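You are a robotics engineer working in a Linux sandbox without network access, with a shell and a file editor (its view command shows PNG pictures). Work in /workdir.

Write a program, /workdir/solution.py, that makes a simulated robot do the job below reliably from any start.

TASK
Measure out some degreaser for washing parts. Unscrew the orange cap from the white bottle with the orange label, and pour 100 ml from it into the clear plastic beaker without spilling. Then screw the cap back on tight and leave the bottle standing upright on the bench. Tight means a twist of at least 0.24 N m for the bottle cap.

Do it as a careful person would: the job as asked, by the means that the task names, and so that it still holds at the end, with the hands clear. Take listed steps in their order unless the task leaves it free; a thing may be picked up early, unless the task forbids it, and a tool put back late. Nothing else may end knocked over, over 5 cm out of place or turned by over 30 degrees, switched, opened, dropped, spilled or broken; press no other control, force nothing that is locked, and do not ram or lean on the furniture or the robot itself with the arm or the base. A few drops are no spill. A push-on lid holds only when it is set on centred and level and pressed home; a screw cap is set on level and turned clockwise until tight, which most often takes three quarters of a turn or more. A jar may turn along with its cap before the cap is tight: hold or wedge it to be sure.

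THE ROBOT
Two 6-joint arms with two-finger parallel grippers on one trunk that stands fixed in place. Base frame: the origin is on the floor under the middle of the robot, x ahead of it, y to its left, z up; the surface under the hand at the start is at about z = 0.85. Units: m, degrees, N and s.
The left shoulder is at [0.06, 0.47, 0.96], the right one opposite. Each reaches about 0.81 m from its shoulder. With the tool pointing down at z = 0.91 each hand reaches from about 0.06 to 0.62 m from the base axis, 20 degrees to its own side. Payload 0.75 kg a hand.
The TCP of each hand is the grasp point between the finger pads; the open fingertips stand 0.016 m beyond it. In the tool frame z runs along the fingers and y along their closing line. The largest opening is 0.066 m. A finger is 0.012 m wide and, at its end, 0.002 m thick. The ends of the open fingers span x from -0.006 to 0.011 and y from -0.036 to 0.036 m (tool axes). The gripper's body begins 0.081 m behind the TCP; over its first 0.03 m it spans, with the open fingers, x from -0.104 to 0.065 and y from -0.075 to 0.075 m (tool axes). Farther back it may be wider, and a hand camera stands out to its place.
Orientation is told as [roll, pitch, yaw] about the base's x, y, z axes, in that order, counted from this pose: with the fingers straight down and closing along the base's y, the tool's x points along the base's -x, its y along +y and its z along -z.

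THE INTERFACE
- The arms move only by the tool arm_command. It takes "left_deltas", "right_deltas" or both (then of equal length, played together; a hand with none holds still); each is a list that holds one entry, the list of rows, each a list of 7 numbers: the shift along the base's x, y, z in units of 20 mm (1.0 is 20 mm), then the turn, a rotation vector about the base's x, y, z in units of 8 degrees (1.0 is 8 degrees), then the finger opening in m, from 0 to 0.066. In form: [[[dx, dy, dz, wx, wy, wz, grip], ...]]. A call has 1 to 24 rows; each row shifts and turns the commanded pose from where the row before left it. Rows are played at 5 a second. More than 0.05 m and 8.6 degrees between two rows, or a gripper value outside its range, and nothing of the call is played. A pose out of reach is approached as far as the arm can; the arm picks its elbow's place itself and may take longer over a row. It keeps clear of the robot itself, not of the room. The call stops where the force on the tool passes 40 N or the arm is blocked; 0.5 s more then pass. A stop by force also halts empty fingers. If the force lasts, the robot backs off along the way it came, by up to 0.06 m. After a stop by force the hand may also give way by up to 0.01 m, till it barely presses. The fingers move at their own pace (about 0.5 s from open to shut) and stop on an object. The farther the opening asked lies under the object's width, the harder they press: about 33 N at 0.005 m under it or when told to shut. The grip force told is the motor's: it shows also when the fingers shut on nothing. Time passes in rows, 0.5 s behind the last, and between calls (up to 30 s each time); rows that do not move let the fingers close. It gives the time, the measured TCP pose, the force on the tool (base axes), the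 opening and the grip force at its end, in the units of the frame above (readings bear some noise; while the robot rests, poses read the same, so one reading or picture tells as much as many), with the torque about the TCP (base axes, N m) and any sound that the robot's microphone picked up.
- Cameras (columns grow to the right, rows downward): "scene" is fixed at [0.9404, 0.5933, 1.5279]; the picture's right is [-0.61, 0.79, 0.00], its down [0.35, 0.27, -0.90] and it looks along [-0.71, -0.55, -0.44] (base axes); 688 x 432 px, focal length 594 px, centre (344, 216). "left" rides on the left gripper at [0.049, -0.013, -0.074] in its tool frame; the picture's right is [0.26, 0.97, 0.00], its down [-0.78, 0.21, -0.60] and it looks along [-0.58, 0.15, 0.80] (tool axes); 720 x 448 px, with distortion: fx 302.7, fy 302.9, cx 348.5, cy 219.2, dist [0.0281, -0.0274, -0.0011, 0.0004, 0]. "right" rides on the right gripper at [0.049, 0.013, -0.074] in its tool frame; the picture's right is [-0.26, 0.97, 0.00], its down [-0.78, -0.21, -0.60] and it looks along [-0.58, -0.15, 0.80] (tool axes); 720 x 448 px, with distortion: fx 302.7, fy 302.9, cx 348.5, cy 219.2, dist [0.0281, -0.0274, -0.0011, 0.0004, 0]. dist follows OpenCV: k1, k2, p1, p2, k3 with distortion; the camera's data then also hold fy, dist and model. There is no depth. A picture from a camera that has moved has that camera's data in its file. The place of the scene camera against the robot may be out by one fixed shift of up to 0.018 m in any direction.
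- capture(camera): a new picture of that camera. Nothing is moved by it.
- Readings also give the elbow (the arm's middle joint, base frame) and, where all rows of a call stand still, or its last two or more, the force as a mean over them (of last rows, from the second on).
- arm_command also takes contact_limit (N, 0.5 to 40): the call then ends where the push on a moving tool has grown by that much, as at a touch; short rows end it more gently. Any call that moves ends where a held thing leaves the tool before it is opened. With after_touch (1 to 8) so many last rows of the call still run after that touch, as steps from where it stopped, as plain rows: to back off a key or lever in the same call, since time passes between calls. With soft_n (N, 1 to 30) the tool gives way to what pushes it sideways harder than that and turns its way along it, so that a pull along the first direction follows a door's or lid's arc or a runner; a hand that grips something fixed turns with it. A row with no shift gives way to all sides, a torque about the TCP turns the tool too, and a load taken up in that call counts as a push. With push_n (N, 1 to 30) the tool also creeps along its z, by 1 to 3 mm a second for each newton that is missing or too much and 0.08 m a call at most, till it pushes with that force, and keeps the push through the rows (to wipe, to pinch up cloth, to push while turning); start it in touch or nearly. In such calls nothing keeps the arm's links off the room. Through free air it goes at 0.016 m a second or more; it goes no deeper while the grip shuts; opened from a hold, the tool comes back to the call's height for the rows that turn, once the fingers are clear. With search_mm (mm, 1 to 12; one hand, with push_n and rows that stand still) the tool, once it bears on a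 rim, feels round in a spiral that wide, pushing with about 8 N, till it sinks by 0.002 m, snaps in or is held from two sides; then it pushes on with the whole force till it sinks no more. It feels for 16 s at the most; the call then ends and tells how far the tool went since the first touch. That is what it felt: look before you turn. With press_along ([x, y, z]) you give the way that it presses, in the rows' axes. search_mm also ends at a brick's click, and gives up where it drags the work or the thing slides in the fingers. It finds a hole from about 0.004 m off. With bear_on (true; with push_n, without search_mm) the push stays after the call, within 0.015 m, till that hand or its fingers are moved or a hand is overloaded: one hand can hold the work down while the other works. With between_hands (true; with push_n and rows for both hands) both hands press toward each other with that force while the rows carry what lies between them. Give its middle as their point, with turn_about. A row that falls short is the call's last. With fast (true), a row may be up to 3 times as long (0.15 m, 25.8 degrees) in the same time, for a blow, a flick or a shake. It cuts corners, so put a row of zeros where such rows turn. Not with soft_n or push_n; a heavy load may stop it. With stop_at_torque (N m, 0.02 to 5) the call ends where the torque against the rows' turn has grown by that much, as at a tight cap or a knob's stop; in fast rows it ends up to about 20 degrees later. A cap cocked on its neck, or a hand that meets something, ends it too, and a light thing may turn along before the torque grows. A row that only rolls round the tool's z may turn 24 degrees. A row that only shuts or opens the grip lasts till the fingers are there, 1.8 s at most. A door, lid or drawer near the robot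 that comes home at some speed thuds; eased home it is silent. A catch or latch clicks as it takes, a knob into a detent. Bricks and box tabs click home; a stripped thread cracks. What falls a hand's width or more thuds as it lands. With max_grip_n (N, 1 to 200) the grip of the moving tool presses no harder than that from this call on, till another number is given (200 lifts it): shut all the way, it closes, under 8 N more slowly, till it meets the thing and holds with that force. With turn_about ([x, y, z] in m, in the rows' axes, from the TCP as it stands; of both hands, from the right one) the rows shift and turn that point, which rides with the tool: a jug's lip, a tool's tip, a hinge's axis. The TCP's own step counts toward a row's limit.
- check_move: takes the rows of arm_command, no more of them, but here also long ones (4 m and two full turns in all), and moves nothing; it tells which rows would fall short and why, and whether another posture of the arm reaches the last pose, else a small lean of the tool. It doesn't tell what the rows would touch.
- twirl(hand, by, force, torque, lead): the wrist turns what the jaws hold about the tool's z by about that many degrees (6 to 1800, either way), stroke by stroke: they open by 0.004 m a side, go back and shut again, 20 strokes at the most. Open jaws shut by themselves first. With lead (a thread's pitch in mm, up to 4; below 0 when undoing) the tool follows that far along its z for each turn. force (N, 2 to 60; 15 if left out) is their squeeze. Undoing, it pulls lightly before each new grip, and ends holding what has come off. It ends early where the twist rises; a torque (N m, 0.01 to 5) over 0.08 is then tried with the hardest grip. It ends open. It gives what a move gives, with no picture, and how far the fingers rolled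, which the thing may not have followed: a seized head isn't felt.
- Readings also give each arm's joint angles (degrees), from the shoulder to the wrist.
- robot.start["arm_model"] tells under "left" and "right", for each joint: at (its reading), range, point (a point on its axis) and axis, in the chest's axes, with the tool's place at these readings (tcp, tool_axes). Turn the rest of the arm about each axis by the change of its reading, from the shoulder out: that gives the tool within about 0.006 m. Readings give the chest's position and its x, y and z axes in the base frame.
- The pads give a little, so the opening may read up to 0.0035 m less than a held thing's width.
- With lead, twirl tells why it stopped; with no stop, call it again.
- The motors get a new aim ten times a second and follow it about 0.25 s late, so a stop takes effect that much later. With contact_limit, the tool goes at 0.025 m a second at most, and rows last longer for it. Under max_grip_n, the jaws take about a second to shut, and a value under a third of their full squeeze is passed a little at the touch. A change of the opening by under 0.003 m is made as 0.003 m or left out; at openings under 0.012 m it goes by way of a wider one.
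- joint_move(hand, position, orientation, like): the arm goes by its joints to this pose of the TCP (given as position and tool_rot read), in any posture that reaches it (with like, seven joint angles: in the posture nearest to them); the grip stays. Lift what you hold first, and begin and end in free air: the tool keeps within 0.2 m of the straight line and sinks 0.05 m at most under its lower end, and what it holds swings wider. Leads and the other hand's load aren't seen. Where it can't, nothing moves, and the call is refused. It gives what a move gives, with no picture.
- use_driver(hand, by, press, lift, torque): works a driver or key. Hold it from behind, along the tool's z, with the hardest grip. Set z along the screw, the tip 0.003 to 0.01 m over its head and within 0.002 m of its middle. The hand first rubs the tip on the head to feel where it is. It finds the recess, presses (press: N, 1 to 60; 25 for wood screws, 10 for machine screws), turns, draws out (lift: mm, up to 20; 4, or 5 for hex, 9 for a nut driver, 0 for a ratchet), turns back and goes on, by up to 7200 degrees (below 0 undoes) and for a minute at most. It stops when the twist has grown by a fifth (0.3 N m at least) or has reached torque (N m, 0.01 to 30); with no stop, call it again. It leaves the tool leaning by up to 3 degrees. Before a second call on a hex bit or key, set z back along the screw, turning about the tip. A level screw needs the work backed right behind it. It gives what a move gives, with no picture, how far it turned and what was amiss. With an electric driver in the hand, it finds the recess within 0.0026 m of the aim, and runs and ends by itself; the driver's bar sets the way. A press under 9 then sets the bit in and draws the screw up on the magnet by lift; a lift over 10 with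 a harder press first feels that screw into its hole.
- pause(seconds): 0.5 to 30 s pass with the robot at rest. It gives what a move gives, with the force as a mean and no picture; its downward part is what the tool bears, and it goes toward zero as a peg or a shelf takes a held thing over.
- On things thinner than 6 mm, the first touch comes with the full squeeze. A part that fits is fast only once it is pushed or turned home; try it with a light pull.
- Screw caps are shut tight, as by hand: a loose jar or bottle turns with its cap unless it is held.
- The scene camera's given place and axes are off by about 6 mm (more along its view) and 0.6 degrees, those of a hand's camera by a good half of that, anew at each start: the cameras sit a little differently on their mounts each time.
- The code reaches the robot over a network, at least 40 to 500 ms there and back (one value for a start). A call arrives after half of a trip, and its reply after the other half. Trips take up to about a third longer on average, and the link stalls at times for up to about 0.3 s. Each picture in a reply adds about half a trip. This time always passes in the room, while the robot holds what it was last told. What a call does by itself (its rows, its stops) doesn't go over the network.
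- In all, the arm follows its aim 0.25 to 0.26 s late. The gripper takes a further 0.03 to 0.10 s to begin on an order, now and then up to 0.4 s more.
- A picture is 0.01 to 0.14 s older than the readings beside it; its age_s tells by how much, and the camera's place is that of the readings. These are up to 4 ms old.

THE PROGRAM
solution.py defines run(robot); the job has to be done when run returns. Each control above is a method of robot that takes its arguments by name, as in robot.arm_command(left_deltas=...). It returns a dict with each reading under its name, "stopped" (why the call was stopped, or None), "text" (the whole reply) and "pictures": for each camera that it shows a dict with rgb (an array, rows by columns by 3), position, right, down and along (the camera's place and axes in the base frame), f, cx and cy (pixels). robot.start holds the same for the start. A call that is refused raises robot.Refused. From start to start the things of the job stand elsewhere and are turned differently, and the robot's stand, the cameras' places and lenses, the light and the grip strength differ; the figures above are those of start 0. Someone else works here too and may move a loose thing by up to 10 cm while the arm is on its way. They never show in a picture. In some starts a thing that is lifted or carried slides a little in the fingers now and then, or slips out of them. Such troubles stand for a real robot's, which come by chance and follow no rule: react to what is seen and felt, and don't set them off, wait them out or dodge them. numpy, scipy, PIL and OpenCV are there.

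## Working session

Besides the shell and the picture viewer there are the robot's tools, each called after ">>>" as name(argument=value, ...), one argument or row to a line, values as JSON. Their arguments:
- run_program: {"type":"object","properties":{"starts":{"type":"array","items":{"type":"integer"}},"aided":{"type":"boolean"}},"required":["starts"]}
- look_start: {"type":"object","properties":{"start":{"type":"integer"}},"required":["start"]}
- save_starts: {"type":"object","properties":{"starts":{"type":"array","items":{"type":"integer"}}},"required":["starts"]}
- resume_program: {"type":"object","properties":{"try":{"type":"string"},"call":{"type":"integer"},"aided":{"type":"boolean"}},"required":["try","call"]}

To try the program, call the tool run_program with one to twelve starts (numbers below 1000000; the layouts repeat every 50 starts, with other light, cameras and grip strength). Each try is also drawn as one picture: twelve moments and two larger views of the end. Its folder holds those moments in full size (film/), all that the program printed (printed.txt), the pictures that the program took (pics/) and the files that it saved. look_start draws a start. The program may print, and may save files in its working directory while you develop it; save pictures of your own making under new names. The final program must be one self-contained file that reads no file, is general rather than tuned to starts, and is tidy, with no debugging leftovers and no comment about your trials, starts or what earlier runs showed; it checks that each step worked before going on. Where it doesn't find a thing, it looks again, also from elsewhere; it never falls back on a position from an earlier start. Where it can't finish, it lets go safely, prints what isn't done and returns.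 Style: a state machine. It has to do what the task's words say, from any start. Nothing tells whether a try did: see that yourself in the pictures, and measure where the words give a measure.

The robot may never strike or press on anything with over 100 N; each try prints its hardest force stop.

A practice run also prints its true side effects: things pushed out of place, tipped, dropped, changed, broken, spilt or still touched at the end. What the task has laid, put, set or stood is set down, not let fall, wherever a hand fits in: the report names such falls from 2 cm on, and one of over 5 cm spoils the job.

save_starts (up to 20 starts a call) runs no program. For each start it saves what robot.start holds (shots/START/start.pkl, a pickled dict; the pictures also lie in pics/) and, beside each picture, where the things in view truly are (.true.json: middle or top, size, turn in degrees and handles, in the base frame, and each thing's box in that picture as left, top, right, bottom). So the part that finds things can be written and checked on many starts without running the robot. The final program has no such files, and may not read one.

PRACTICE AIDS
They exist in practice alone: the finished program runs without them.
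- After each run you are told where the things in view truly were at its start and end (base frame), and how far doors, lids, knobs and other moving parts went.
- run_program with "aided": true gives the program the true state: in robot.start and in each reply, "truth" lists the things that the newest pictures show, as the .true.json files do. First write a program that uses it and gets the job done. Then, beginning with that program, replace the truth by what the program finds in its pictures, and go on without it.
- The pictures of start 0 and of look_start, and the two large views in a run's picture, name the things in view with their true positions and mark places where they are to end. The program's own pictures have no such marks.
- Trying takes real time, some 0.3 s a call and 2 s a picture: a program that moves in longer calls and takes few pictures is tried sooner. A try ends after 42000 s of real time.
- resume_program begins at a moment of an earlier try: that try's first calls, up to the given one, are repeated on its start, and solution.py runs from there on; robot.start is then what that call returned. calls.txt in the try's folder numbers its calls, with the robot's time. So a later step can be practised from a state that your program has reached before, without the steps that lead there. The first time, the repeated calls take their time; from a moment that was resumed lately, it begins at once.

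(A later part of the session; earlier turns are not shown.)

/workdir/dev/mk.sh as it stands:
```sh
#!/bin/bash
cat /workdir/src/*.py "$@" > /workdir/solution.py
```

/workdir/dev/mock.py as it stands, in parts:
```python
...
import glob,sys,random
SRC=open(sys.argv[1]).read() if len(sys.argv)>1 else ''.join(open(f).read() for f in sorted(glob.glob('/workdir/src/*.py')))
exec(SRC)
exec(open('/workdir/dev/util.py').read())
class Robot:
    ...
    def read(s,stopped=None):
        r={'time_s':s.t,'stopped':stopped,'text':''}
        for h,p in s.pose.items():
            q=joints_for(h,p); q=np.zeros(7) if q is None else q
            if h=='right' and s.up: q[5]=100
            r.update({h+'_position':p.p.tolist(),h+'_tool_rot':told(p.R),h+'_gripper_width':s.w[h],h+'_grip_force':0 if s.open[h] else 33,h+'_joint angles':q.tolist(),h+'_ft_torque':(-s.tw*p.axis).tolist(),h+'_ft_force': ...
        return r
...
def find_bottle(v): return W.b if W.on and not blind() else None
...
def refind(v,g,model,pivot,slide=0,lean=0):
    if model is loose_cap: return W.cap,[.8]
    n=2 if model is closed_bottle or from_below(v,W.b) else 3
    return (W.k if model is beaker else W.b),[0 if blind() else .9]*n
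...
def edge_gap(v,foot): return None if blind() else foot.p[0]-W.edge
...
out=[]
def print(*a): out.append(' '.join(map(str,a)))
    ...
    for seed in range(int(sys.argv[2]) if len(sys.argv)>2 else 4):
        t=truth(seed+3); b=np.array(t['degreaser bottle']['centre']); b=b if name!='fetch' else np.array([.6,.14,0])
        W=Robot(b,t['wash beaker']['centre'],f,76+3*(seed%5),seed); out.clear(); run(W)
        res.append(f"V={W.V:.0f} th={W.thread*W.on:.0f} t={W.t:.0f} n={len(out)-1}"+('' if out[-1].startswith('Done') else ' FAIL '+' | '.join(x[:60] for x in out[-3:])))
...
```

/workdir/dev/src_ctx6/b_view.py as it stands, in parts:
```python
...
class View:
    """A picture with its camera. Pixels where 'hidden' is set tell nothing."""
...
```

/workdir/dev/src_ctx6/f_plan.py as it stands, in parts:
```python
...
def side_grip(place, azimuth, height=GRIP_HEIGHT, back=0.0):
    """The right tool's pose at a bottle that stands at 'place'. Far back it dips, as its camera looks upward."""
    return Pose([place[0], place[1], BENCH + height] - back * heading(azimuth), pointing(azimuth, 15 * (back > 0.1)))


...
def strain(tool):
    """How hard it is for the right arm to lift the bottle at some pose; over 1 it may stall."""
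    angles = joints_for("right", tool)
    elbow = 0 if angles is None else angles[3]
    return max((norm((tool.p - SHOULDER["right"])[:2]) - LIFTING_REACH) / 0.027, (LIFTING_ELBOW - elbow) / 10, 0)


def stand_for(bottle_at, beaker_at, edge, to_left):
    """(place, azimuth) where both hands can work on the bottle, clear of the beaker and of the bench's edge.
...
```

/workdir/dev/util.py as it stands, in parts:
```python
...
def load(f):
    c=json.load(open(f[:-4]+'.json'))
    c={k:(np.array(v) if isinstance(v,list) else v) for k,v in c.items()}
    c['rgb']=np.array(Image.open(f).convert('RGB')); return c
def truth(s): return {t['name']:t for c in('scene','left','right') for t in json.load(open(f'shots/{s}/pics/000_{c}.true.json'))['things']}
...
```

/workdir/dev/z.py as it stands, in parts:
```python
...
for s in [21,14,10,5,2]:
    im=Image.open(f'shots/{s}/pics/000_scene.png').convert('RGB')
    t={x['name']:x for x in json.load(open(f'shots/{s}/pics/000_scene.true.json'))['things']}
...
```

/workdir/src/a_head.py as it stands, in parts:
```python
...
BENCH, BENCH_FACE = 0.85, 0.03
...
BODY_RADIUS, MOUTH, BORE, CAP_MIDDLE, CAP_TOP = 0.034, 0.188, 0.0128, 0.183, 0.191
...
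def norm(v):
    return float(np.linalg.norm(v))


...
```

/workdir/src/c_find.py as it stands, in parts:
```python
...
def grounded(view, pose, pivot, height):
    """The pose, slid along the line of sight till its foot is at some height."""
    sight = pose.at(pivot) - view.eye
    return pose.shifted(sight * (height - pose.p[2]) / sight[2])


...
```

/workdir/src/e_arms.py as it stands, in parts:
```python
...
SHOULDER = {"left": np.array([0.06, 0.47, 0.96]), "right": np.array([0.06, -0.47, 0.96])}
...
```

```bash
cd /workdir; sed -i 's/n=2 if model is closed_bottle or/n=2 if getattr(model,"func",model) is closed_bottle or/' dev/mock.py; python dev/mock.py 2>&1 | tail -15 | cut -c1-700; dev/mk.sh dev/hook.py; df -h /workdir | tail -1
```

```text
none; V=104 th=281 t=270 n=0; V=102 th=281 t=261 n=0; V=100 th=281 t=279 n=0; V=102 th=281 t=284 n=0
slide; V=104 th=281 t=270 n=0; V=102 th=281 t=261 n=0; V=100 th=281 t=277 n=0; V=102 th=281 t=280 n=0
drop; V=104 th=281 t=286 n=2; V=102 th=281 t=261 n=0; V=100 th=281 t=279 n=0; V=102 th=281 t=284 n=0
capdrop; V=0 th=0 t=153 n=2 FAIL pour: the cap is not in the left hand | the cap has slipped from the left hand | Not done: the dose is not poured (about 0 ml are in the beak; V=0 th=0 t=208 n=5 FAIL unscrew: the left hand missed the cap | unscrew: the left hand missed the cap | Not done: the dose is not poured (about 0 ml are in the beak; V=0 th=0 t=153 n=2 FAIL pour: the cap is not in the left hand | the cap has slipped from the left hand | Not done: the dose is not poured (about 0 ml are in the beak; V=0 th=0 t=153 n=2 FAIL pour: the cap is not in the left hand | the cap has slipped from the left hand | Not done: the dose is not poured (about 0 ml are in the beak
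move; V=98 th=281 t=269 n=0; V=102 th=281 t=261 n=0; V=100 th=281 t=279 n=0; V=102 th=281 t=284 n=0
blind; V=101 th=281 t=481 n=1; V=97 th=281 t=324 n=1; V=100 th=281 t=327 n=1; V=101 th=281 t=369 n=1
stop; V=104 th=281 t=269 n=0; V=99 th=281 t=256 n=1; V=100 th=281 t=278 n=0; V=102 th=281 t=382 n=1
refuse; V=104 th=281 t=270 n=0; V=102 th=281 t=267 n=0; V=102 th=281 t=273 n=0; V=101 th=281 t=290 n=0
fetch; V=0 th=270 t=32 n=2 FAIL fetch: no place is free where both hands reach the bottle | fetch: no place is free where both hands reach the bottle | Not done: the dose is not poured (about 0 ml are in the beak; V=101 th=281 t=303 n=0; V=101 th=281 t=309 n=0; V=101 th=281 t=313 n=0
/dev/vda        252G  2.3G   79G   3% /
```

```bash
cd /workdir; grep -n "edge" dev/mock.py | cut -c1-200; cat > /tmp/t.py <<'E'
import glob
for f in sorted(glob.glob('src/*.py')): exec(open(f).read())
np.set_printoptions(precision=3,suppress=True,linewidth=200)
exec(open('dev/util.py').read())
for s in range(30):
    t=truth(s); k=np.array(t['wash beaker']['centre']); b=np.array(t['degreaser bottle']['centre']); b[2]=BENCH
    v=View(load(f'shots/{s}/pics/000_scene.png')); seen=find_bottle(v)
    gap=edge_gap(v,grounded(v,seen,CAP_MIDDLE,BENCH)) if seen else None
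    if gap is None: print(s,'none'); continue
    e=b[0]-gap; out=[]
    for tl in([0,0,0],[.015,-.02,0],[-.01,.02,0]):
        try:
            p,az=stand_for(b,k,e,np.array(tl)); out.append(f"{p[:2]} L={norm((p+tl-SHOULDER['left'])[:2]):.3f} st={strain(side_grip(p,az)):.1f}")
        except Setback: out.append('NONE')
    print(s,b[:2],f'e={e:.3f}',*out)
E
python /tmp/t.py
```

```text
12:        s.start=s.read(); s.edge=min(b[0],k[0])-.09
79:def edge_gap(v,foot): return None if blind() else foot.p[0]-W.edge
0 [ 0.462 -0.044] e=0.294 [0.388 0.15 ] L=0.458 st=0.1 [0.368 0.16 ] L=0.462 st=0.0 [0.388 0.12 ] L=0.458 st=0.0
1 [0.439 0.112] e=0.243 [0.387 0.15 ] L=0.458 st=0.0 [0.357 0.16 ] L=0.454 st=0.0 [0.397 0.14 ] L=0.451 st=0.0
2 [0.408 0.056] e=0.294 [0.388 0.15 ] L=0.458 st=0.1 [0.368 0.16 ] L=0.462 st=0.0 [0.388 0.12 ] L=0.458 st=0.0
3 none
4 [0.351 0.096] e=0.243 [0.337 0.12 ] L=0.446 st=0.0 [0.337 0.14 ] L=0.456 st=0.0 [0.351 0.096] L=0.452 st=0.0
5 [0.38  0.169] e=0.298 [0.362 0.17 ] L=0.426 st=1.3 [0.362 0.17 ] L=0.450 st=1.3 [0.362 0.17 ] L=0.405 st=1.3
6 [0.463 0.   ] e=0.237 [0.351 0.12 ] L=0.455 st=0.0 [0.351 0.15 ] L=0.457 st=0.0 [0.361 0.1  ] L=0.455 st=0.0
7 [0.476 0.086] e=0.344 [0.408 0.16 ] L=0.466 st=0.7 [0.398 0.17 ] L=0.476 st=0.9 [0.418 0.14 ] L=0.466 st=0.3
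8 [ 0.487 -0.032] e=0.237 [0.351 0.12 ] L=0.455 st=0.0 [0.351 0.15 ] L=0.457 st=0.0 [0.361 0.1  ] L=0.455 st=0.0
9 [0.425 0.138] e=0.337 [0.401 0.15 ] L=0.468 st=0.3 [0.391 0.17 ] L=0.471 st=0.8 [0.425 0.138] L=0.473 st=0.3
10 [0.469 0.051] e=0.291 [0.385 0.15 ] L=0.456 st=0.0 [0.365 0.16 ] L=0.460 st=0.0 [0.395 0.13 ] L=0.456 st=0.0
11 [0.469 0.12 ] e=0.293 [0.387 0.15 ] L=0.458 st=0.0 [0.367 0.16 ] L=0.461 st=0.0 [0.407 0.14 ] L=0.458 st=0.1
12 [0.367 0.067] e=0.239 [0.333 0.11 ] L=0.452 st=0.0 [0.333 0.14 ] L=0.453 st=0.0 [0.343 0.09 ] L=0.452 st=0.0
13 [0.549 0.072] e=0.339 [0.403 0.16 ] L=0.462 st=0.6 [0.393 0.17 ] L=0.473 st=0.8 [0.413 0.14 ] L=0.462 st=0.2
14 [0.461 0.126] e=0.297 [0.381 0.15 ] L=0.453 st=0.0 [0.371 0.16 ] L=0.464 st=0.1 [0.401 0.14 ] L=0.453 st=0.0
15 [0.458 0.063] e=0.292 [0.386 0.15 ] L=0.457 st=0.0 [0.366 0.16 ] L=0.460 st=0.0 [0.396 0.13 ] L=0.457 st=0.0
16 [0.405 0.064] e=0.291 [0.385 0.15 ] L=0.456 st=0.0 [0.365 0.16 ] L=0.460 st=0.0 [0.385 0.13 ] L=0.449 st=0.0
17 [0.396 0.041] e=0.290 [0.384 0.15 ] L=0.455 st=0.0 [0.364 0.16 ] L=0.459 st=0.0 [0.384 0.12 ] L=0.456 st=0.0
18 [ 0.398 -0.019] e=0.238 [0.342 0.11 ] L=0.457 st=0.0 [0.332 0.14 ] L=0.453 st=0.0 [0.332 0.08 ] L=0.453 st=0.0
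19 [0.384 0.208] e=0.228 [0.362 0.16 ] L=0.433 st=0.0 [0.352 0.17 ] L=0.443 st=0.1 [0.362 0.16 ] L=0.412 st=0.0
20 [0.495 0.096] e=0.238 [0.382 0.15 ] L=0.454 st=0.0 [0.362 0.16 ] L=0.457 st=0.0 [0.402 0.14 ] L=0.454 st=0.0
21 [0.39  0.014] e=0.287 [0.381 0.15 ] L=0.453 st=0.0 [0.371 0.16 ] L=0.464 st=0.1 [0.381 0.12 ] L=0.454 st=0.0
22 [0.526 0.085] e=0.390 [0.444 0.17 ] L=0.487 st=1.7 [0.444 0.21 ] L=0.487 st=3.2 [0.444 0.15 ] L=0.479 st=1.1
23 [0.416 0.073] e=0.240 [0.364 0.13 ] L=0.456 st=0.0 [0.344 0.15 ] L=0.453 st=0.0 [0.374 0.11 ] L=0.456 st=0.0
24 [0.415 0.135] e=0.289 [0.383 0.15 ] L=0.455 st=0.0 [0.373 0.17 ] L=0.458 st=0.5 [0.415 0.135] L=0.467 st=0.1
25 [0.456 0.132] e=0.338 [0.402 0.16 ] L=0.462 st=0.6 [0.392 0.17 ] L=0.472 st=0.8 [0.412 0.14 ] L=0.462 st=0.2
26 [0.442 0.093] e=0.340 [0.404 0.16 ] L=0.463 st=0.7 [0.394 0.17 ] L=0.473 st=0.8 [0.414 0.14 ] L=0.463 st=0.2
27 [0.441 0.167] e=0.289 [0.383 0.15 ] L=0.455 st=0.0 [0.373 0.17 ] L=0.458 st=0.5 [0.393 0.15 ] L=0.441 st=0.1
28 [0.495 0.157] e=0.339 [0.403 0.16 ] L=0.462 st=0.6 [0.393 0.17 ] L=0.473 st=0.8 [0.413 0.14 ] L=0.462 st=0.2
29 [0.436 0.18 ] e=0.346 [0.41 0.16] L=0.468 st=0.8 [0.4  0.17] L=0.478 st=0.9 [0.41 0.15] L=0.453 st=0.4
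```

>>> run_program(
  starts=[3,9,2,10,11,12,16,17,18,19,20,21],
)

```text
start 3: the program ran to its end; ended at 371 s after 244 calls; force stops 0; side effects: none; picture: runs/043_start3/film.png
truly, at the start (base frame, m): degreaser bottle middle [0.497, 0.041, 0.944], turned -64.0 degrees; wash beaker middle [0.523, -0.265, 0.895], turned -128.0 degrees; bottle cap middle [0.497, 0.041, 1.033], turned -64.0 degrees; handlebar display middle [0.483, 0.9, 0.865], turned -90.0 degrees
truly, at the end (base frame, m): degreaser bottle middle [0.412, 0.156, 0.944], turned -55.0 degrees; wash beaker middle [0.523, -0.265, 0.895], turned -128.0 degrees; bottle cap middle [0.412, 0.156, 1.034], turned 14.0 degrees; yellow harness brake connector middle [0.649, 0.189, 0.865], turned -60.0 degrees; green harness display connector middle [0.67, 0.201, 0.876], turned -59.0 degrees; test lead plug middle [0.641, 0.566, 0.855], turned 96.0 degrees; yellow-ringed harness brake connector middle [0.657, 0.228, 0.864], turned -121.0 degrees; wiring harness middle [0.645, 0.239, 0.857], turned 163.0 degrees; right brake handle middle [0.713, 0.105, 0.862], turned to -0.0 degrees (shut 0.0, open 22.0); harness main connector middle [0.694, 0.187, 0.856], turned 56.0 degrees; harness branch middle [0.679, 0.249, 0.869]; harness cable middle [0.69, 0.218, 0.859]; harness branch middle [0.682, 0.244, 0.865]; harness branch middle [0.683, 0.247, 0.858]; harness branch middle [0.689, 0.24, 0.859]; left brake handle middle [0.733, -0.013, 0.862], turned to -0.0 degrees (shut 0.0, open 22.0)
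truly, parts that move: left brake handle turns from 0 (shut) to 22 (open) degrees: -0 at the start, -0 to -0 on the way, -0 at the end; right brake handle turns from 0 (shut) to 22 (open) degrees: -0 at the start, -0 to -0 on the way, -0 at the end
243 Done: about 101 ml poured, cap tight, bottle standing

start 9: the program ran to its end; ended at 388 s after 266 calls; force stops 0; side effects: none; picture: runs/043_start9/film.png
truly, at the start (base frame, m): degreaser bottle middle [0.425, 0.138, 0.944], turned -125.0 degrees; wash beaker middle [0.539, -0.21, 0.895], turned 43.0 degrees; bottle cap middle [0.425, 0.138, 1.033], turned -125.0 degrees; microfibre cloth middle [0.48, -0.512, 0.853], its own corners [[0.37, -0.417, 0.854], [0.385, -0.619, 0.853], [0.589, -0.607, 0.855], [0.576, -0.402, 0.856]], 100% lying open; nail brush middle [0.62, -0.37, 0.867], turned -5.0 degrees
truly, at the end (base frame, m): degreaser bottle middle [0.4, 0.152, 0.944], turned -126.0 degrees; wash beaker middle [0.539, -0.21, 0.895], turned 43.0 degrees; bottle cap middle [0.4, 0.152, 1.034], turned -72.0 degrees; wiring harness middle [0.645, 0.289, 0.857], turned 163.0 degrees; yellow-ringed harness brake connector middle [0.657, 0.278, 0.864], turned -121.0 degrees; yellow harness brake connector middle [0.649, 0.239, 0.865], turned -60.0 degrees; harness branch middle [0.679, 0.299, 0.869]; green harness display connector middle [0.67, 0.251, 0.876], turned -59.0 degrees; harness branch middle [0.682, 0.294, 0.865]; test lead plug middle [0.641, 0.616, 0.855], turned 96.0 degrees; harness branch middle [0.683, 0.297, 0.858]; harness branch middle [0.689, 0.29, 0.859]; harness cable middle [0.69, 0.269, 0.859]; right brake handle middle [0.713, 0.156, 0.862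], turned to -0.0 degrees (shut 0.0, open 22.0); harness main connector middle [0.694, 0.238, 0.856], turned 56.0 degrees; left brake handle middle [0.733, 0.038, 0.862], turned to -0.0 degrees (shut 0.0, open 22.0)
truly, parts that move: right brake handle turns from 0 (shut) to 22 (open) degrees: -0 at the start, -0 to -0 on the way, -0 at the end; left brake handle turns from 0 (shut) to 22 (open) degrees: -0 at the start, -0 to -0 on the way, -0 at the end
265 Done: about 100 ml poured, cap tight, bottle standing

start 2: the program ran to its end; ended at 440 s after 280 calls; force stops 0; side effects: none; picture: runs/043_start2/film.png
truly, at the start (base frame, m): degreaser bottle middle [0.408, 0.056, 0.944], turned -26.0 degrees; wash beaker middle [0.473, -0.075, 0.895], turned -170.0 degrees; bottle cap middle [0.408, 0.056, 1.033], turned -26.0 degrees; yellow harness brake connector middle [0.599, 0.189, 0.865], turned -60.0 degrees; blue-ringed harness throttle connector middle [0.609, 0.203, 0.868], turned -80.0 degrees; green harness display connector middle [0.62, 0.201, 0.876], turned -59.0 degrees; yellow-ringed harness brake connector middle [0.607, 0.228, 0.864], turned -121.0 degrees; wiring harness middle [0.595, 0.239, 0.857], turned 163.0 degrees; harness branch middle [0.629, 0.249, 0.869]; harness branch middle [0.632, 0.244, 0.865]; harness branch middle [0.633, 0.247, 0.858]; harness cable middle [0.64, 0.218, 0.859]
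truly, at the end (base frame, m): degreaser bottle middle [0.39, 0.156, 0.944], turned 1.0 degrees; wash beaker middle [0.473, -0.075, 0.895], turned -170.0 degrees; bottle cap middle [0.39, 0.156, 1.034], turned -176.0 degrees; yellow harness brake connector middle [0.599, 0.189, 0.865], turned -60.0 degrees; blue-ringed harness throttle connector middle [0.609, 0.203, 0.868], turned -80.0 degrees; green harness display connector middle [0.62, 0.201, 0.876], turned -59.0 degrees; yellow-ringed harness brake connector middle [0.607, 0.228, 0.864], turned -121.0 degrees; wiring harness middle [0.595, 0.239, 0.857], turned 163.0 degrees; harness branch middle [0.629, 0.249, 0.869]; harness branch middle [0.632, 0.244, 0.865]; harness cable middle [0.64, 0.218, 0.859]; harness branch middle [0.633, 0.247, 0.858]; harness branch middle [0.639, 0.24, 0.859]; right brake handle middle [0.663, 0.105, 0.862], turned to -0.0 degrees (shut 0.0, open 22.0); right brake lever middle [0.725, 0.13, 0.865], turned -90.0 degrees; right barrel adjuster middle [0.728, 0.177, 0.865], turned to 0.0 degrees (shut 0.0, open 1800.0)
truly, parts that move: left brake handle turns from 0 (shut) to 22 (open) degrees: -0 at the start, -0 to -0 on the way, -0 at the end; right brake handle turns from 0 (shut) to 22 (open) degrees: -0 at the start, -0 to -0 on the way, -0 at the end; right barrel adjuster turns from 0 (shut) to 1800 (open) degrees: 0 at the start, 0 to 0 on the way, 0 at the end
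271 let_go: the right hand does not rise
272 let_go: the right hand does not rise
273 let_go: the right hand does not rise
280 Not done: the bottle was not seen standing free

start 10: the program ran to its end; ended at 319 s after 255 calls; force stops 0; side effects: none; picture: runs/043_start10/film.png
truly, at the start (base frame, m): degreaser bottle middle [0.469, 0.051, 0.944], turned 75.0 degrees; wash beaker middle [0.487, -0.203, 0.895], turned -10.0 degrees; bottle cap middle [0.469, 0.051, 1.033], turned 75.0 degrees; yellow harness brake connector middle [0.599, 0.189, 0.865], turned -60.0 degrees; green harness display connector middle [0.62, 0.201, 0.876], turned -59.0 degrees
truly, at the end (base frame, m): degreaser bottle middle [0.381, 0.129, 0.944], turned 91.0 degrees; wash beaker middle [0.487, -0.203, 0.895], turned -10.0 degrees; bottle cap middle [0.381, 0.129, 1.034], turned 143.0 degrees; right brake handle middle [0.663, 0.106, 0.862], turned to -0.0 degrees (shut 0.0, open 22.0); harness cable middle [0.64, 0.219, 0.859]; left brake handle middle [0.683, -0.012, 0.862], turned to -0.0 degrees (shut 0.0, open 22.0); brake lever lead middle [0.699, 0.058, 0.855]; left brake lever middle [0.702, 0.052, 0.865], turned -90.0 degrees; chainring middle [0.747, 0.39, 0.86], turned 95.0 degrees; right brake lever middle [0.725, 0.13, 0.865], turned -90.0 degrees
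truly, parts that move: left brake handle turns from 0 (shut) to 22 (open) degrees: -0 at the start, -0 to -0 on the way, -0 at the end; right brake handle turns from 0 (shut) to 22 (open) degrees: -0 at the start, -0 to -0 on the way, -0 at the end
255 Done: about 100 ml poured, cap tight, bottle standing

start 11: the program ran to its end; ended at 338 s after 260 calls; force stops 0; side effects: none; picture: runs/043_start11/film.png
truly, at the start (base frame, m): degreaser bottle middle [0.469, 0.12, 0.944], turned -27.0 degrees; wash beaker middle [0.463, -0.146, 0.895], turned -136.0 degrees; bottle cap middle [0.469, 0.12, 1.033], turned -27.0 degrees; yellow harness brake connector middle [0.599, 0.189, 0.865], turned -60.0 degrees; blue-ringed harness throttle connector middle [0.609, 0.203, 0.868], turned -80.0 degrees; wiring harness middle [0.595, 0.239, 0.857], turned 163.0 degrees; yellow-ringed harness brake connector middle [0.607, 0.228, 0.864], turned -121.0 degrees; green harness display connector middle [0.62, 0.201, 0.876], turned -59.0 degrees; harness branch middle [0.629, 0.249, 0.869]; harness branch middle [0.632, 0.244, 0.865]; harness branch middle [0.633, 0.247, 0.858]
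truly, at the end (base frame, m): degreaser bottle middle [0.407, 0.138, 0.944], turned -24.0 degrees; wash beaker middle [0.463, -0.146, 0.895], turned -136.0 degrees; bottle cap middle [0.407, 0.138, 1.034], turned 40.0 degrees; yellow harness brake connector middle [0.599, 0.189, 0.865], turned -60.0 degrees; green harness display connector middle [0.62, 0.201, 0.876], turned -59.0 degrees; test lead plug middle [0.591, 0.566, 0.855], turned 96.0 degrees; yellow-ringed harness brake connector middle [0.607, 0.228, 0.864], turned -121.0 degrees; wiring harness middle [0.595, 0.239, 0.857], turned 163.0 degrees; right brake handle middle [0.663, 0.105, 0.862], turned to -0.0 degrees (shut 0.0, open 22.0); harness main connector middle [0.644, 0.187, 0.856], turned 56.0 degrees; harness cable middle [0.64, 0.218, 0.859]; harness branch middle [0.629, 0.249, 0.869]; harness branch middle [0.632, 0.244, 0.865]; left brake handle middle [0.683, -0.013, 0.862], turned to -0.0 degrees (shut 0.0, open 22.0); harness branch middle [0.633, 0.247, 0.858]; harness branch middle [0.639, 0.24, 0.859]
truly, parts that move: left brake handle turns from 0 (shut) to 22 (open) degrees: -0 at the start, -0 to -0 on the way, -0 at the end; right brake handle turns from 0 (shut) to 22 (open) degrees: -0 at the start, -0 to -0 on the way, -0 at the end; left barrel adjuster turns from 0 (shut) to 1800 (open) degrees: 0 at the start, 0 to 0 on the way, 0 at the end
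260 Done: about 100 ml poured, cap tight, bottle standing

start 12: the program ran to its end; ended at 411 s after 300 calls; force stops 0; side effects: none; picture: runs/043_start12/film.png
truly, at the start (base frame, m): degreaser bottle middle [0.367, 0.067, 0.944], turned 31.0 degrees; wash beaker middle [0.457, -0.153, 0.895], turned -164.0 degrees; bottle cap middle [0.367, 0.067, 1.033], turned 31.0 degrees; lock ring middle [0.55, -0.28, 0.9], turned -90.0 degrees; yellow harness brake connector middle [0.549, 0.239, 0.865], turned -60.0 degrees; blue-ringed harness throttle connector middle [0.559, 0.253, 0.868], turned -80.0 degrees; green harness display connector middle [0.57, 0.251, 0.876], turned -59.0 degrees; yellow-ringed harness brake connector middle [0.557, 0.278, 0.864], turned -121.0 degrees; wiring harness middle [0.545, 0.289, 0.857], turned 163.0 degrees; right brake handle middle [0.613, 0.156, 0.862], turned to -0.0 degrees (shut 0.0, open 22.0)
truly, at the end (base frame, m): degreaser bottle middle [0.336, 0.102, 0.944], turned 32.0 degrees; wash beaker middle [0.457, -0.153, 0.895], turned -164.0 degrees; bottle cap middle [0.336, 0.102, 1.034], turned -87.0 degrees; harness branch middle [0.579, 0.299, 0.869]; wiring harness middle [0.545, 0.289, 0.857], turned 163.0 degrees; yellow-ringed harness brake connector middle [0.557, 0.278, 0.864], turned -121.0 degrees; harness branch middle [0.582, 0.294, 0.865]; green harness display connector middle [0.57, 0.251, 0.876], turned -59.0 degrees; harness branch middle [0.583, 0.297, 0.858]; blue-ringed harness throttle connector middle [0.559, 0.253, 0.868], turned -80.0 degrees; harness branch middle [0.589, 0.29, 0.859]; yellow harness brake connector middle [0.549, 0.239, 0.865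], turned -60.0 degrees; test lead plug middle [0.541, 0.616, 0.855], turned 96.0 degrees; harness cable middle [0.59, 0.269, 0.859]; harness main connector middle [0.594, 0.238, 0.856], turned 56.0 degrees; chainring middle [0.697, 0.44, 0.86], turned 95.0 degrees
truly, parts that move: right brake handle turns from 0 (shut) to 22 (open) degrees: -0 at the start, -0 to -0 on the way, -0 at the end; left brake handle turns from 0 (shut) to 22 (open) degrees: -0 at the start, -0 to -0 on the way, -0 at the end; left barrel adjuster turns from 0 (shut) to 1800 (open) degrees: 0 at the start, 0 to 0 on the way, 0 at the end
300 Done: about 99 ml poured, cap tight, bottle standing

start 16: the program ran to its end; ended at 454 s after 265 calls; force stops 0; side effects: none; picture: runs/043_start16/film.png
truly, at the start (base frame, m): degreaser bottle middle [0.405, 0.064, 0.944], turned 111.0 degrees; wash beaker middle [0.334, -0.157, 0.895], turned 106.0 degrees; bottle cap middle [0.405, 0.064, 1.033], turned 111.0 degrees; yellow harness brake connector middle [0.599, 0.139, 0.865], turned -60.0 degrees; green harness display connector middle [0.62, 0.151, 0.876], turned -59.0 degrees; yellow-ringed harness brake connector middle [0.607, 0.178, 0.864], turned -121.0 degrees; wiring harness middle [0.595, 0.189, 0.857], turned 163.0 degrees
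truly, at the end (base frame, m): degreaser bottle middle [0.375, 0.137, 0.944], turned 121.0 degrees; wash beaker middle [0.334, -0.157, 0.895], turned 106.0 degrees; bottle cap middle [0.375, 0.137, 1.034], turned 176.0 degrees; harness cable middle [0.64, 0.168, 0.859]; right brake handle middle [0.663, 0.055, 0.862], turned to -0.0 degrees (shut 0.0, open 22.0); left brake handle middle [0.683, -0.063, 0.862], turned to -0.0 degrees (shut 0.0, open 22.0); chainring middle [0.747, 0.34, 0.86], turned 95.0 degrees; right brake lever middle [0.725, 0.08, 0.865], turned -90.0 degrees
truly, parts that move: left brake handle turns from 0 (shut) to 22 (open) degrees: -0 at the start, -0 to -0 on the way, -0 at the end; right brake handle turns from 0 (shut) to 22 (open) degrees: -0 at the start, -0 to -0 on the way, -0 at the end; right barrel adjuster turns from 0 (shut) to 1800 (open) degrees: 0 at the start, 0 to 0 on the way, 0 at the end; left barrel adjuster turns from 0 (shut) to 1800 (open) degrees: 0 at the start, 0 to 0 on the way, 0 at the end
46 the bottle has slid in the fingers
265 Done: about 99 ml poured, cap tight, bottle standing

start 17: the program ran to its end; ended at 298 s after 250 calls; force stops 0; side effects: none; picture: runs/043_start17/film.png
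truly, at the start (base frame, m): degreaser bottle middle [0.396, 0.041, 0.944], turned -104.0 degrees; wash beaker middle [0.408, -0.119, 0.895], turned -28.0 degrees; bottle cap middle [0.396, 0.041, 1.033], turned -104.0 degrees; yellow harness brake connector middle [0.599, 0.189, 0.865], turned -60.0 degrees
truly, at the end (base frame, m): degreaser bottle middle [0.375, 0.143, 0.944], turned -67.0 degrees; wash beaker middle [0.408, -0.119, 0.895], turned -28.0 degrees; bottle cap middle [0.375, 0.143, 1.034], turned 15.0 degrees; yellow harness brake connector middle [0.599, 0.189, 0.865], turned -60.0 degrees; test lead plug middle [0.591, 0.566, 0.855], turned 96.0 degrees; green harness display connector middle [0.62, 0.201, 0.876], turned -59.0 degrees; yellow-ringed harness brake connector middle [0.607, 0.228, 0.864], turned -121.0 degrees; wiring harness middle [0.595, 0.239, 0.857], turned 163.0 degrees; harness branch middle [0.629, 0.249, 0.869]; harness branch middle [0.632, 0.244, 0.865]; right brake handle middle [0.663, 0.106, 0.862], turned to -0.0 degrees (shut 0.0, open 22.0); harness branch middle [0.633, 0.247, 0.858]; harness main connector middle [0.644, 0.188, 0.856], turned 56.0 degrees; harness branch middle [0.639, 0.24, 0.859]; harness cable middle [0.64, 0.219, 0.859]; left brake handle middle [0.683, -0.012, 0.862], turned to -0.0 degrees (shut 0.0, open 22.0)
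truly, parts that move: left brake handle turns from 0 (shut) to 22 (open) degrees: -0 at the start, -0 to -0 on the way, -0 at the end; right brake handle turns from 0 (shut) to 22 (open) degrees: -0 at the start, -0 to -0 on the way, -0 at the end
250 Done: about 101 ml poured, cap tight, bottle standing

start 18: the program ran to its end; ended at 377 s after 252 calls; force stops 0; side effects: none; picture: runs/043_start18/film.png
truly, at the start (base frame, m): degreaser bottle middle [0.398, -0.019, 0.944], turned -13.0 degrees; wash beaker middle [0.367, -0.28, 0.895], turned 179.0 degrees; bottle cap middle [0.398, -0.019, 1.033], turned -13.0 degrees; test lead plug middle [0.541, 0.516, 0.855], turned 96.0 degrees; lock ring middle [0.55, -0.38, 0.9], turned -90.0 degrees
truly, at the end (base frame, m): degreaser bottle middle [0.331, 0.14, 0.944], turned -1.0 degrees; wash beaker middle [0.367, -0.28, 0.895], turned 179.0 degrees; bottle cap middle [0.331, 0.14, 1.034], turned 69.0 degrees; right brake handle middle [0.613, 0.055, 0.862], turned to -0.0 degrees (shut 0.0, open 22.0); chainring middle [0.697, 0.34, 0.86], turned 95.0 degrees; left brake handle middle [0.633, -0.062, 0.862], turned to -0.0 degrees (shut 0.0, open 22.0); brake lever lead middle [0.649, 0.008, 0.855]; left brake lever middle [0.652, 0.002, 0.865], turned -90.0 degrees; right brake lever middle [0.675, 0.08, 0.865], turned -90.0 degrees; left brake plug middle [0.668, 0.026, 0.854], turned 26.0 degrees; right barrel adjuster middle [0.678, 0.127, 0.865], turned to 0.0 degrees (shut 0.0, open 1800.0)
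truly, parts that move: left brake handle turns from 0 (shut) to 22 (open) degrees: -0 at the start, -0 to -0 on the way, -0 at the end; right brake handle turns from 0 (shut) to 22 (open) degrees: -0 at the start, -0 to -0 on the way, -0 at the end; left barrel adjuster turns from 0 (shut) to 1800 (open) degrees: 0 at the start, 0 to 0 on the way, 0 at the end; right barrel adjuster turns from 0 (shut) to 1800 (open) degrees: 0 at the start, 0 to 0 on the way, 0 at the end
252 Done: about 100 ml poured, cap tight, bottle standing

start 19: the program ran to its end; ended at 399 s after 282 calls; force stops 0; side effects: none; picture: runs/043_start19/film.png
truly, at the start (base frame, m): degreaser bottle middle [0.384, 0.208, 0.944], turned -25.0 degrees; wash beaker middle [0.347, -0.159, 0.895], turned 12.0 degrees; bottle cap middle [0.384, 0.208, 1.033], turned -25.0 degrees; microfibre cloth middle [0.38, -0.512, 0.853], its own corners [[0.27, -0.417, 0.854], [0.285, -0.619, 0.853], [0.489, -0.607, 0.855], [0.476, -0.402, 0.856]], 100% lying open; wiring harness middle [0.545, 0.289, 0.857], turned 163.0 degrees; yellow-ringed harness brake connector middle [0.557, 0.278, 0.864], turned -121.0 degrees; blue-ringed harness throttle connector middle [0.559, 0.253, 0.868], turned -80.0 degrees; green harness display connector middle [0.57, 0.251, 0.876], turned -59.0 degrees; yellow harness brake connector middle [0.549, 0.239, 0.865], turned -60.0 degrees; harness branch middle [0.579, 0.299, 0.869]; harness branch middle [0.582, 0.294, 0.865]; nail brush middle [0.52, -0.37, 0.867], turned -5.0 degrees; harness branch middle [0.583, 0.297, 0.858]; harness branch middle [0.589, 0.29, 0.859]; harness cable middle [0.59, 0.269, 0.859]; sponge middle [0.48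, -0.68, 0.866]
truly, at the end (base frame, m): degreaser bottle middle [0.349, 0.173, 0.944], turned -22.0 degrees; wash beaker middle [0.347, -0.159, 0.895], turned 12.0 degrees; bottle cap middle [0.349, 0.173, 1.034], turned 46.0 degrees; harness branch middle [0.579, 0.299, 0.869]; wiring harness middle [0.545, 0.289, 0.857], turned 163.0 degrees; yellow-ringed harness brake connector middle [0.557, 0.278, 0.864], turned -121.0 degrees; harness branch middle [0.582, 0.294, 0.865]; yellow harness brake connector middle [0.549, 0.239, 0.865], turned -60.0 degrees; green harness display connector middle [0.57, 0.251, 0.876], turned -59.0 degrees; harness branch middle [0.583, 0.297, 0.858]; blue-ringed harness throttle connector middle [0.559, 0.253, 0.868], turned -80.0 degrees; harness cable middle [0.59, 0.269, 0.859]; right brake handle middle [0.613, 0.156, 0.862], turned to -0.0 degrees (shut 0.0, open 22.0); chainring middle [0.697, 0.44, 0.86], turned 95.0 degrees; left brake handle middle [0.633, 0.038, 0.862], turned to -0.0 degrees (shut 0.0, open 22.0); brake lever lead middle [0.649, 0.108, 0.855]
truly, parts that move: left brake handle turns from 0 (shut) to 22 (open) degrees: -0 at the start, -0 to -0 on the way, -0 at the end; right brake handle turns from 0 (shut) to 22 (open) degrees: -0 at the start, -0 to -0 on the way, -0 at the end
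282 Done: about 100 ml poured, cap tight, bottle standing

start 20: the program ran to its end; ended at 441 s after 332 calls; force stops 0; side effects: none; picture: runs/043_start20/film.png
truly, at the start (base frame, m): degreaser bottle middle [0.495, 0.096, 0.944], turned -96.0 degrees; wash beaker middle [0.424, -0.251, 0.895], turned -2.0 degrees; bottle cap middle [0.495, 0.096, 1.033], turned -96.0 degrees; handlebar display middle [0.383, 0.9, 0.865], turned -90.0 degrees; display lead middle [0.484, 0.85, 0.852]; test lead plug middle [0.541, 0.566, 0.855], turned 96.0 degrees; lock ring middle [0.55, -0.33, 0.9], turned -90.0 degrees
truly, at the end (base frame, m): degreaser bottle middle [0.382, 0.149, 0.944], turned -89.0 degrees; wash beaker middle [0.424, -0.251, 0.895], turned -2.0 degrees; bottle cap middle [0.382, 0.149, 1.034], turned -99.0 degrees; yellow harness brake connector middle [0.549, 0.189, 0.865], turned -60.0 degrees; blue-ringed harness throttle connector middle [0.559, 0.203, 0.868], turned -80.0 degrees; green harness display connector middle [0.57, 0.201, 0.876], turned -59.0 degrees; yellow-ringed harness brake connector middle [0.557, 0.228, 0.864], turned -121.0 degrees; wiring harness middle [0.545, 0.239, 0.857], turned 163.0 degrees; test lead plug middle [0.541, 0.566, 0.855], turned 96.0 degrees; right brake handle middle [0.613, 0.105, 0.862], turned to -0.0 degrees (shut 0.0, open 22.0); harness main connector middle [0.594, 0.187, 0.856], turned 56.0 degrees; harness cable middle [0.59, 0.218, 0.859]; harness branch middle [0.579, 0.249, 0.869]; harness branch middle [0.582, 0.244, 0.865]; harness branch middle [0.583, 0.247, 0.858]; harness branch middle [0.589, 0.24, 0.859]
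truly, parts that move: left brake handle turns from 0 (shut) to 22 (open) degrees: -0 at the start, -0 to -0 on the way, -0 at the end; right brake handle turns from 0 (shut) to 22 (open) degrees: -0 at the start, -0 to -0 on the way, -0 at the end; left barrel adjuster turns from 0 (shut) to 1800 (open) degrees: 0 at the start, 0 to 0 on the way, 0 at the end
332 Done: about 100 ml poured, cap tight, bottle standing

start 21: the program ran to its end; ended at 367 s after 315 calls; force stops 0; side effects: none; picture: runs/043_start21/film.png
truly, at the start (base frame, m): degreaser bottle middle [0.39, 0.014, 0.944], turned -14.0 degrees; wash beaker middle [0.501, -0.259, 0.895], turned -157.0 degrees; bottle cap middle [0.39, 0.014, 1.033], turned -14.0 degrees; yellow harness brake connector middle [0.599, 0.189, 0.865], turned -60.0 degrees
truly, at the end (base frame, m): degreaser bottle middle [0.367, 0.153, 0.944], turned -2.0 degrees; wash beaker middle [0.501, -0.259, 0.895], turned -157.0 degrees; bottle cap middle [0.367, 0.153, 1.034], turned 47.0 degrees; right brake handle middle [0.663, 0.106, 0.862], turned to -0.0 degrees (shut 0.0, open 22.0); harness cable middle [0.64, 0.219, 0.859]; left brake handle middle [0.683, -0.012, 0.862], turned to -0.0 degrees (shut 0.0, open 22.0); chainring middle [0.747, 0.39, 0.86], turned 95.0 degrees; brake lever lead middle [0.699, 0.058, 0.855]; left brake lever middle [0.702, 0.052, 0.865], turned -90.0 degrees
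truly, parts that move: left brake handle turns from 0 (shut) to 22 (open) degrees: -0 at the start, -0 to -0 on the way, -0 at the end; right brake handle turns from 0 (shut) to 22 (open) degrees: -0 at the start, -0 to -0 on the way, -0 at the end; left barrel adjuster turns from 0 (shut) to 1800 (open) degrees: 0 at the start, 0 to 0 on the way, 0 at the end
314 Done: about 99 ml poured, cap tight, bottle standing
```

```bash
cd /workdir; tail -22 runs/043_start2/log.txt | cut -c1-420; for s in 3 9 2 10 11 12 16 17 18 19 20 21; do echo "--- $s: $(grep '^==' runs/043_start$s/log.txt | awk '{printf "%s ",$4}')"; grep 'refused\|reach\|tighten turned\|hook gap' runs/043_start$s/log.txt | cut -c1-170; done
```

```text
== 236 t=360.0 retake
[240 t=367.4] sight_cap in tool [5.6332 5.8784 3.7218] [0.0683 0.1298] cam=0.73 sup=[0.99 0.82] left p=[0.3629 0.1261 1.0479] aim-p=[-1.  2. 11.] w=0.0657 q=[51.4, 23.9, 0.0, 59.3, -6.5, 101.4, 164.7]
[248 t=377.2] sight_cap in tool [-1.2209 -0.7904 -1.7808] [-0.003  0.001] cam=0.73 sup=[0.98 0.76] left p=[0.3605 0.1181 1.0416] aim-p=[-2.  3. 14.] w=0.0657 q=[55.4, 27.0, 0.0, 56.6, -14.2, 104.0, 167.0]
[253 t=383.5] sight_cap in tool [-0.4416  0.0753  1.9273] [-0.0013 -0.0031] cam=0.73 sup=[0.98 0.8 ] left p=[0.3608 0.1185 1.0454] aim-p=[-3.  2. 17.] w=0.0657 q=[55.4, 26.9, 0.0, 56.0, -14.5, 104.5, 166.8]
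[254 t=387.3] take_cap left p=[0.3606 0.118  1.0459] aim-p=[-2.  3. 16.] w=0.0317 q=[55.5, 26.9, 0.0, 55.9, -14.4, 104.4, 166.9] gf=32.7 
== 255 t=388.9 tighten
  [258] !! arm_command ['stopped in row 18 (left hand): the torque grew by the amount asked; the commanded pose is now the measured one']
[260 t=409.6] tighten turned=501 idle=0.03 [0.13 0.08 0.11 0.07 0.08 0.13 0.11 0.11 0.02 0.1  0.11 0.08 0.22 0.45] w=0.0317 
== 260 t=409.6 let_go
[271 t=425.1] SETBACK the right hand does not rise left p=[0.3676 0.1282 1.0492] aim-p=[-9. -9. -5.] w=0.0317 q=[54.3, 24.0, 0.0, 59.9, -14.8, 101.0, 6.2] right p=[0.3718 0.1559 0.985 ] aim-p=[-4. -7. 78.] w=0.066 q=[66.8, 41.6, 0.0, 78.8, 23.4, -29.9, -20.1] 
PRINT let_go: the right hand does not rise
== 271 t=425.1 take_stock
== 271 t=425.1 let_go
[272 t=426.6] SETBACK the right hand does not rise left p=[0.3679 0.1281 1.0497] aim-p=[-9. -9. -6.] w=0.0317 q=[54.3, 23.9, 0.0, 59.9, -14.9, 101.0, 6.2] right p=[0.372  0.156  0.9855] aim-p=[-4. -7. 78.] w=0.066 q=[66.7, 41.5, 0.0, 78.7, 23.4, -29.7, -20.2] 
PRINT let_go: the right hand does not rise
== 272 t=426.6 take_stock
== 272 t=426.6 let_go
[273 t=428.0] SETBACK the right hand does not rise left p=[0.3679 0.1281 1.0502] aim-p=[-9. -9. -6.] w=0.0317 q=[54.3, 23.9, 0.0, 59.9, -14.9, 101.0, 6.2] right p=[0.372  0.1559 0.9859] aim-p=[-4. -7. 77.] w=0.066 q=[66.7, 41.5, 0.0, 78.7, 23.4, -29.6, -20.3] 
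PRINT let_go: the right hand does not rise
== 273 t=428.0 take_stock
== 273 t=428.0 give_up
PRINT Not done: the bottle was not seen standing free
--- 3: survey approach straddle grasp bring bring centre unscrew carry take_aim pour top_up put_back bring bring offer seat tighten let_go 
  !! refused joint_move was refused: it found no way there; nothing moved
[218 t=329.8] hook gap=1.0 left p=[0.4161 0.156  1.0458] aim-p=[-6. -3. 17.] w=0.0318 q=[41.8, 24.5, 0.0, 58.4, -0.8, 97.5, 165.2]
[229 t=347.9] tighten turned=259 idle=0.06 [0.26 0.31 0.3  0.38 0.37 0.44] w=0.0318 
--- 9: survey approach straddle grasp bring bring centre unscrew carry take_aim pour top_up put_back bring bring offer seat tighten let_go 
  !! refused joint_move was refused: it found no way there; nothing moved
[241 t=345.6] hook gap=3.0 left p=[0.3951 0.1514 1.0492] aim-p=[-5. -4. 14.] w=0.0323 q=[42.6, 20.8, 0.0, 63.5, 2.1, 95.2, 164.4]
[251 t=364.2] tighten turned=274 idle=0.05 [0.22 0.35 0.39 0.43] w=0.0323 
--- 2: survey approach straddle grasp bring bring centre unscrew carry take_aim pour top_up put_back bring bring offer seat tighten retake tighten let_go take_stock let_go take_stock let_go take_stock give_up 
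[217 t=327.7] hook gap=5.4 left p=[0.3671 0.1288 1.0526] aim-p=[-5. -1.  9.] w=0.0317 q=[50.9, 23.6, 0.0, 58.8, -6.7, 101.3, 170.1]
[236 t=360.0] tighten turned=341 idle=0.03 [0.13 0.08 0.11 0.07 0.08 0.13 0.11 0.11 0.02 0.1  0.11 0.08] w=0.0317 
[260 t=409.6] tighten turned=501 idle=0.03 [0.13 0.08 0.11 0.07 0.08 0.13 0.11 0.11 0.02 0.1  0.11 0.08 0.22 0.45] w=0.0317 
--- 10: survey approach straddle grasp bring bring centre unscrew carry take_aim pour top_up put_back bring bring offer seat retake tighten let_go 
[207 t=255.3] hook gap=2.2 left p=[0.3686 0.1241 1.0494] aim-p=[-5. -5.  3.] w=0.032 q=[47.8, 22.6, 0.0, 60.7, 1.0, 98.1, 166.0]
[241 t=297.9] tighten turned=260 idle=0.07 [0.25 0.32 0.36 0.41 0.43 0.48] w=0.032 
--- 11: survey approach straddle grasp bring bring centre unscrew carry take_aim pour top_up put_back bring bring offer seat tighten let_go 
[234 t=299.5] hook gap=0.1 left p=[0.4065 0.1287 1.0475] aim-p=[-8. -4.  4.] w=0.0319 q=[44.9, 29.2, 0.0, 50.4, -0.9, 102.4, 165.8]
[246 t=317.0] tighten turned=260 idle=0.03 [0.17 0.31 0.33 0.34 0.33 0.39 0.42] w=0.0319 
--- 12: survey approach straddle grasp bring bring centre unscrew carry take_aim pour top_up put_back bring bring offer seat tighten retake tighten let_go 
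[224 t=296.7] hook gap=12.1 left p=[0.3333 0.1032 1.0581] aim-p=[-6. -6. -3.] w=0.032 q=[53.1, 20.1, 0.0, 62.9, 0.4, 96.8, 165.6]
[241 t=319.7] hook gap=7.6 left p=[0.335  0.104  1.0538] aim-p=[ 4. -1.  7.] w=0.032 q=[53.2, 19.9, 0.0, 64.1, -0.3, 95.6, 165.2]
[262 t=350.8] tighten turned=336 idle=0.03 [0.07 0.08 0.08 0.12 0.09 0.07 0.1  0.08 0.04 0.09 0.08 0.04] w=0.032 
[287 t=391.6] tighten turned=454 idle=0.03 [0.07 0.08 0.08 0.12 0.09 0.07 0.1  0.08 0.04 0.09 0.08 0.04 0.19 0.32 0.37 0.38 0.4  0.44] w=0.032 
--- 16: survey approach straddle grasp bring regrip bring centre unscrew carry take_aim pour top_up put_back bring bring offer seat tighten let_go 
[241 t=407.0] hook gap=2.6 left p=[0.3764 0.1416 1.0493] aim-p=[-5. -3. 12.] w=0.0318 q=[44.6, 21.2, 0.0, 62.9, 3.5, 97.8, 163.7]
[251 t=427.8] tighten turned=275 idle=0.04 [0.23 0.35 0.38 0.42] w=0.0318 
--- 17: survey approach straddle grasp bring bring centre unscrew carry take_aim pour top_up put_back bring bring offer seat tighten let_go 
[225 t=262.1] hook gap=1.4 left p=[0.3798 0.1407 1.0469] aim-p=[-4. -1. 16.] w=0.0319 q=[48.2, 20.6, 0.0, 64.5, -5.5, 95.3, 167.9]
[236 t=278.2] tighten turned=262 idle=0.07 [0.21 0.34 0.37 0.37 0.41 0.45] w=0.0319 
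--- 18: survey approach straddle grasp bring bring centre unscrew carry take_aim pour top_up put_back bring bring offer seat tighten let_go 
[227 t=336.1] hook gap=2.4 left p=[0.3307 0.1379 1.0485] aim-p=[-6. -1. 12.] w=0.0324 q=[49.9, 12.5, 0.0, 76.0, 2.1, 90.0, 164.1]
[238 t=354.3] tighten turned=260 idle=0.05 [0.24 0.33 0.33 0.38 0.39 0.43] w=0.0324 
--- 19: survey approach straddle grasp bring bring centre unscrew carry take_aim pour top_up pour top_up put_back bring bring offer seat retake tighten let_go 
[248 t=344.5] hook gap=3.0 left p=[0.3424 0.1591 1.0495] aim-p=[-6. -6.  4.] w=0.0319 q=[46.8, 9.8, 0.0, 79.6, 2.0, 87.7, 165.2]
[268 t=376.2] tighten turned=257 idle=0.03 [0.21 0.36 0.33 0.4 ] w=0.0319 
--- 20: survey approach straddle grasp bring bring centre unscrew carry take_aim pour top_up put_back bring bring offer seat tighten retake tighten let_go 
[256 t=343.2] hook gap=2.3 left p=[0.381  0.151  1.0473] aim-p=[-4. -1. 12.] w=0.0318 q=[46.3, 20.2, 0.0, 64.9, -3.5, 96.6, 166.0]
[274 t=371.7] tighten turned=336 idle=0.03 [0.11 0.05 0.07 0.12 0.13 0.13 0.16 0.19 0.2  0.23 0.29 0.32] w=0.0318 
[318 t=419.6] tighten turned=343 idle=0.03 [0.11 0.05 0.07 0.12 0.13 0.13 0.16 0.19 0.2  0.23 0.29 0.32 0.08 0.3  0.36 0.39 0.43] w=0.0318 
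--- 21: survey approach straddle grasp bring bring centre unscrew carry take_aim pour top_up put_back bring bring offer seat retake tighten let_go 
  !! refused joint_move was refused: it found no way there; nothing moved
[254 t=296.6] hook gap=2.1 left p=[0.367  0.1595 1.0487] aim-p=[-4. -3.  7.] w=0.0319 q=[44.5, 15.9, 0.0, 70.9, 1.7, 93.9, 164.9]
[301 t=347.4] tighten turned=277 idle=0.06 [0.09 0.37 0.39 0.41 0.41 0.47] w=0.0318 
```

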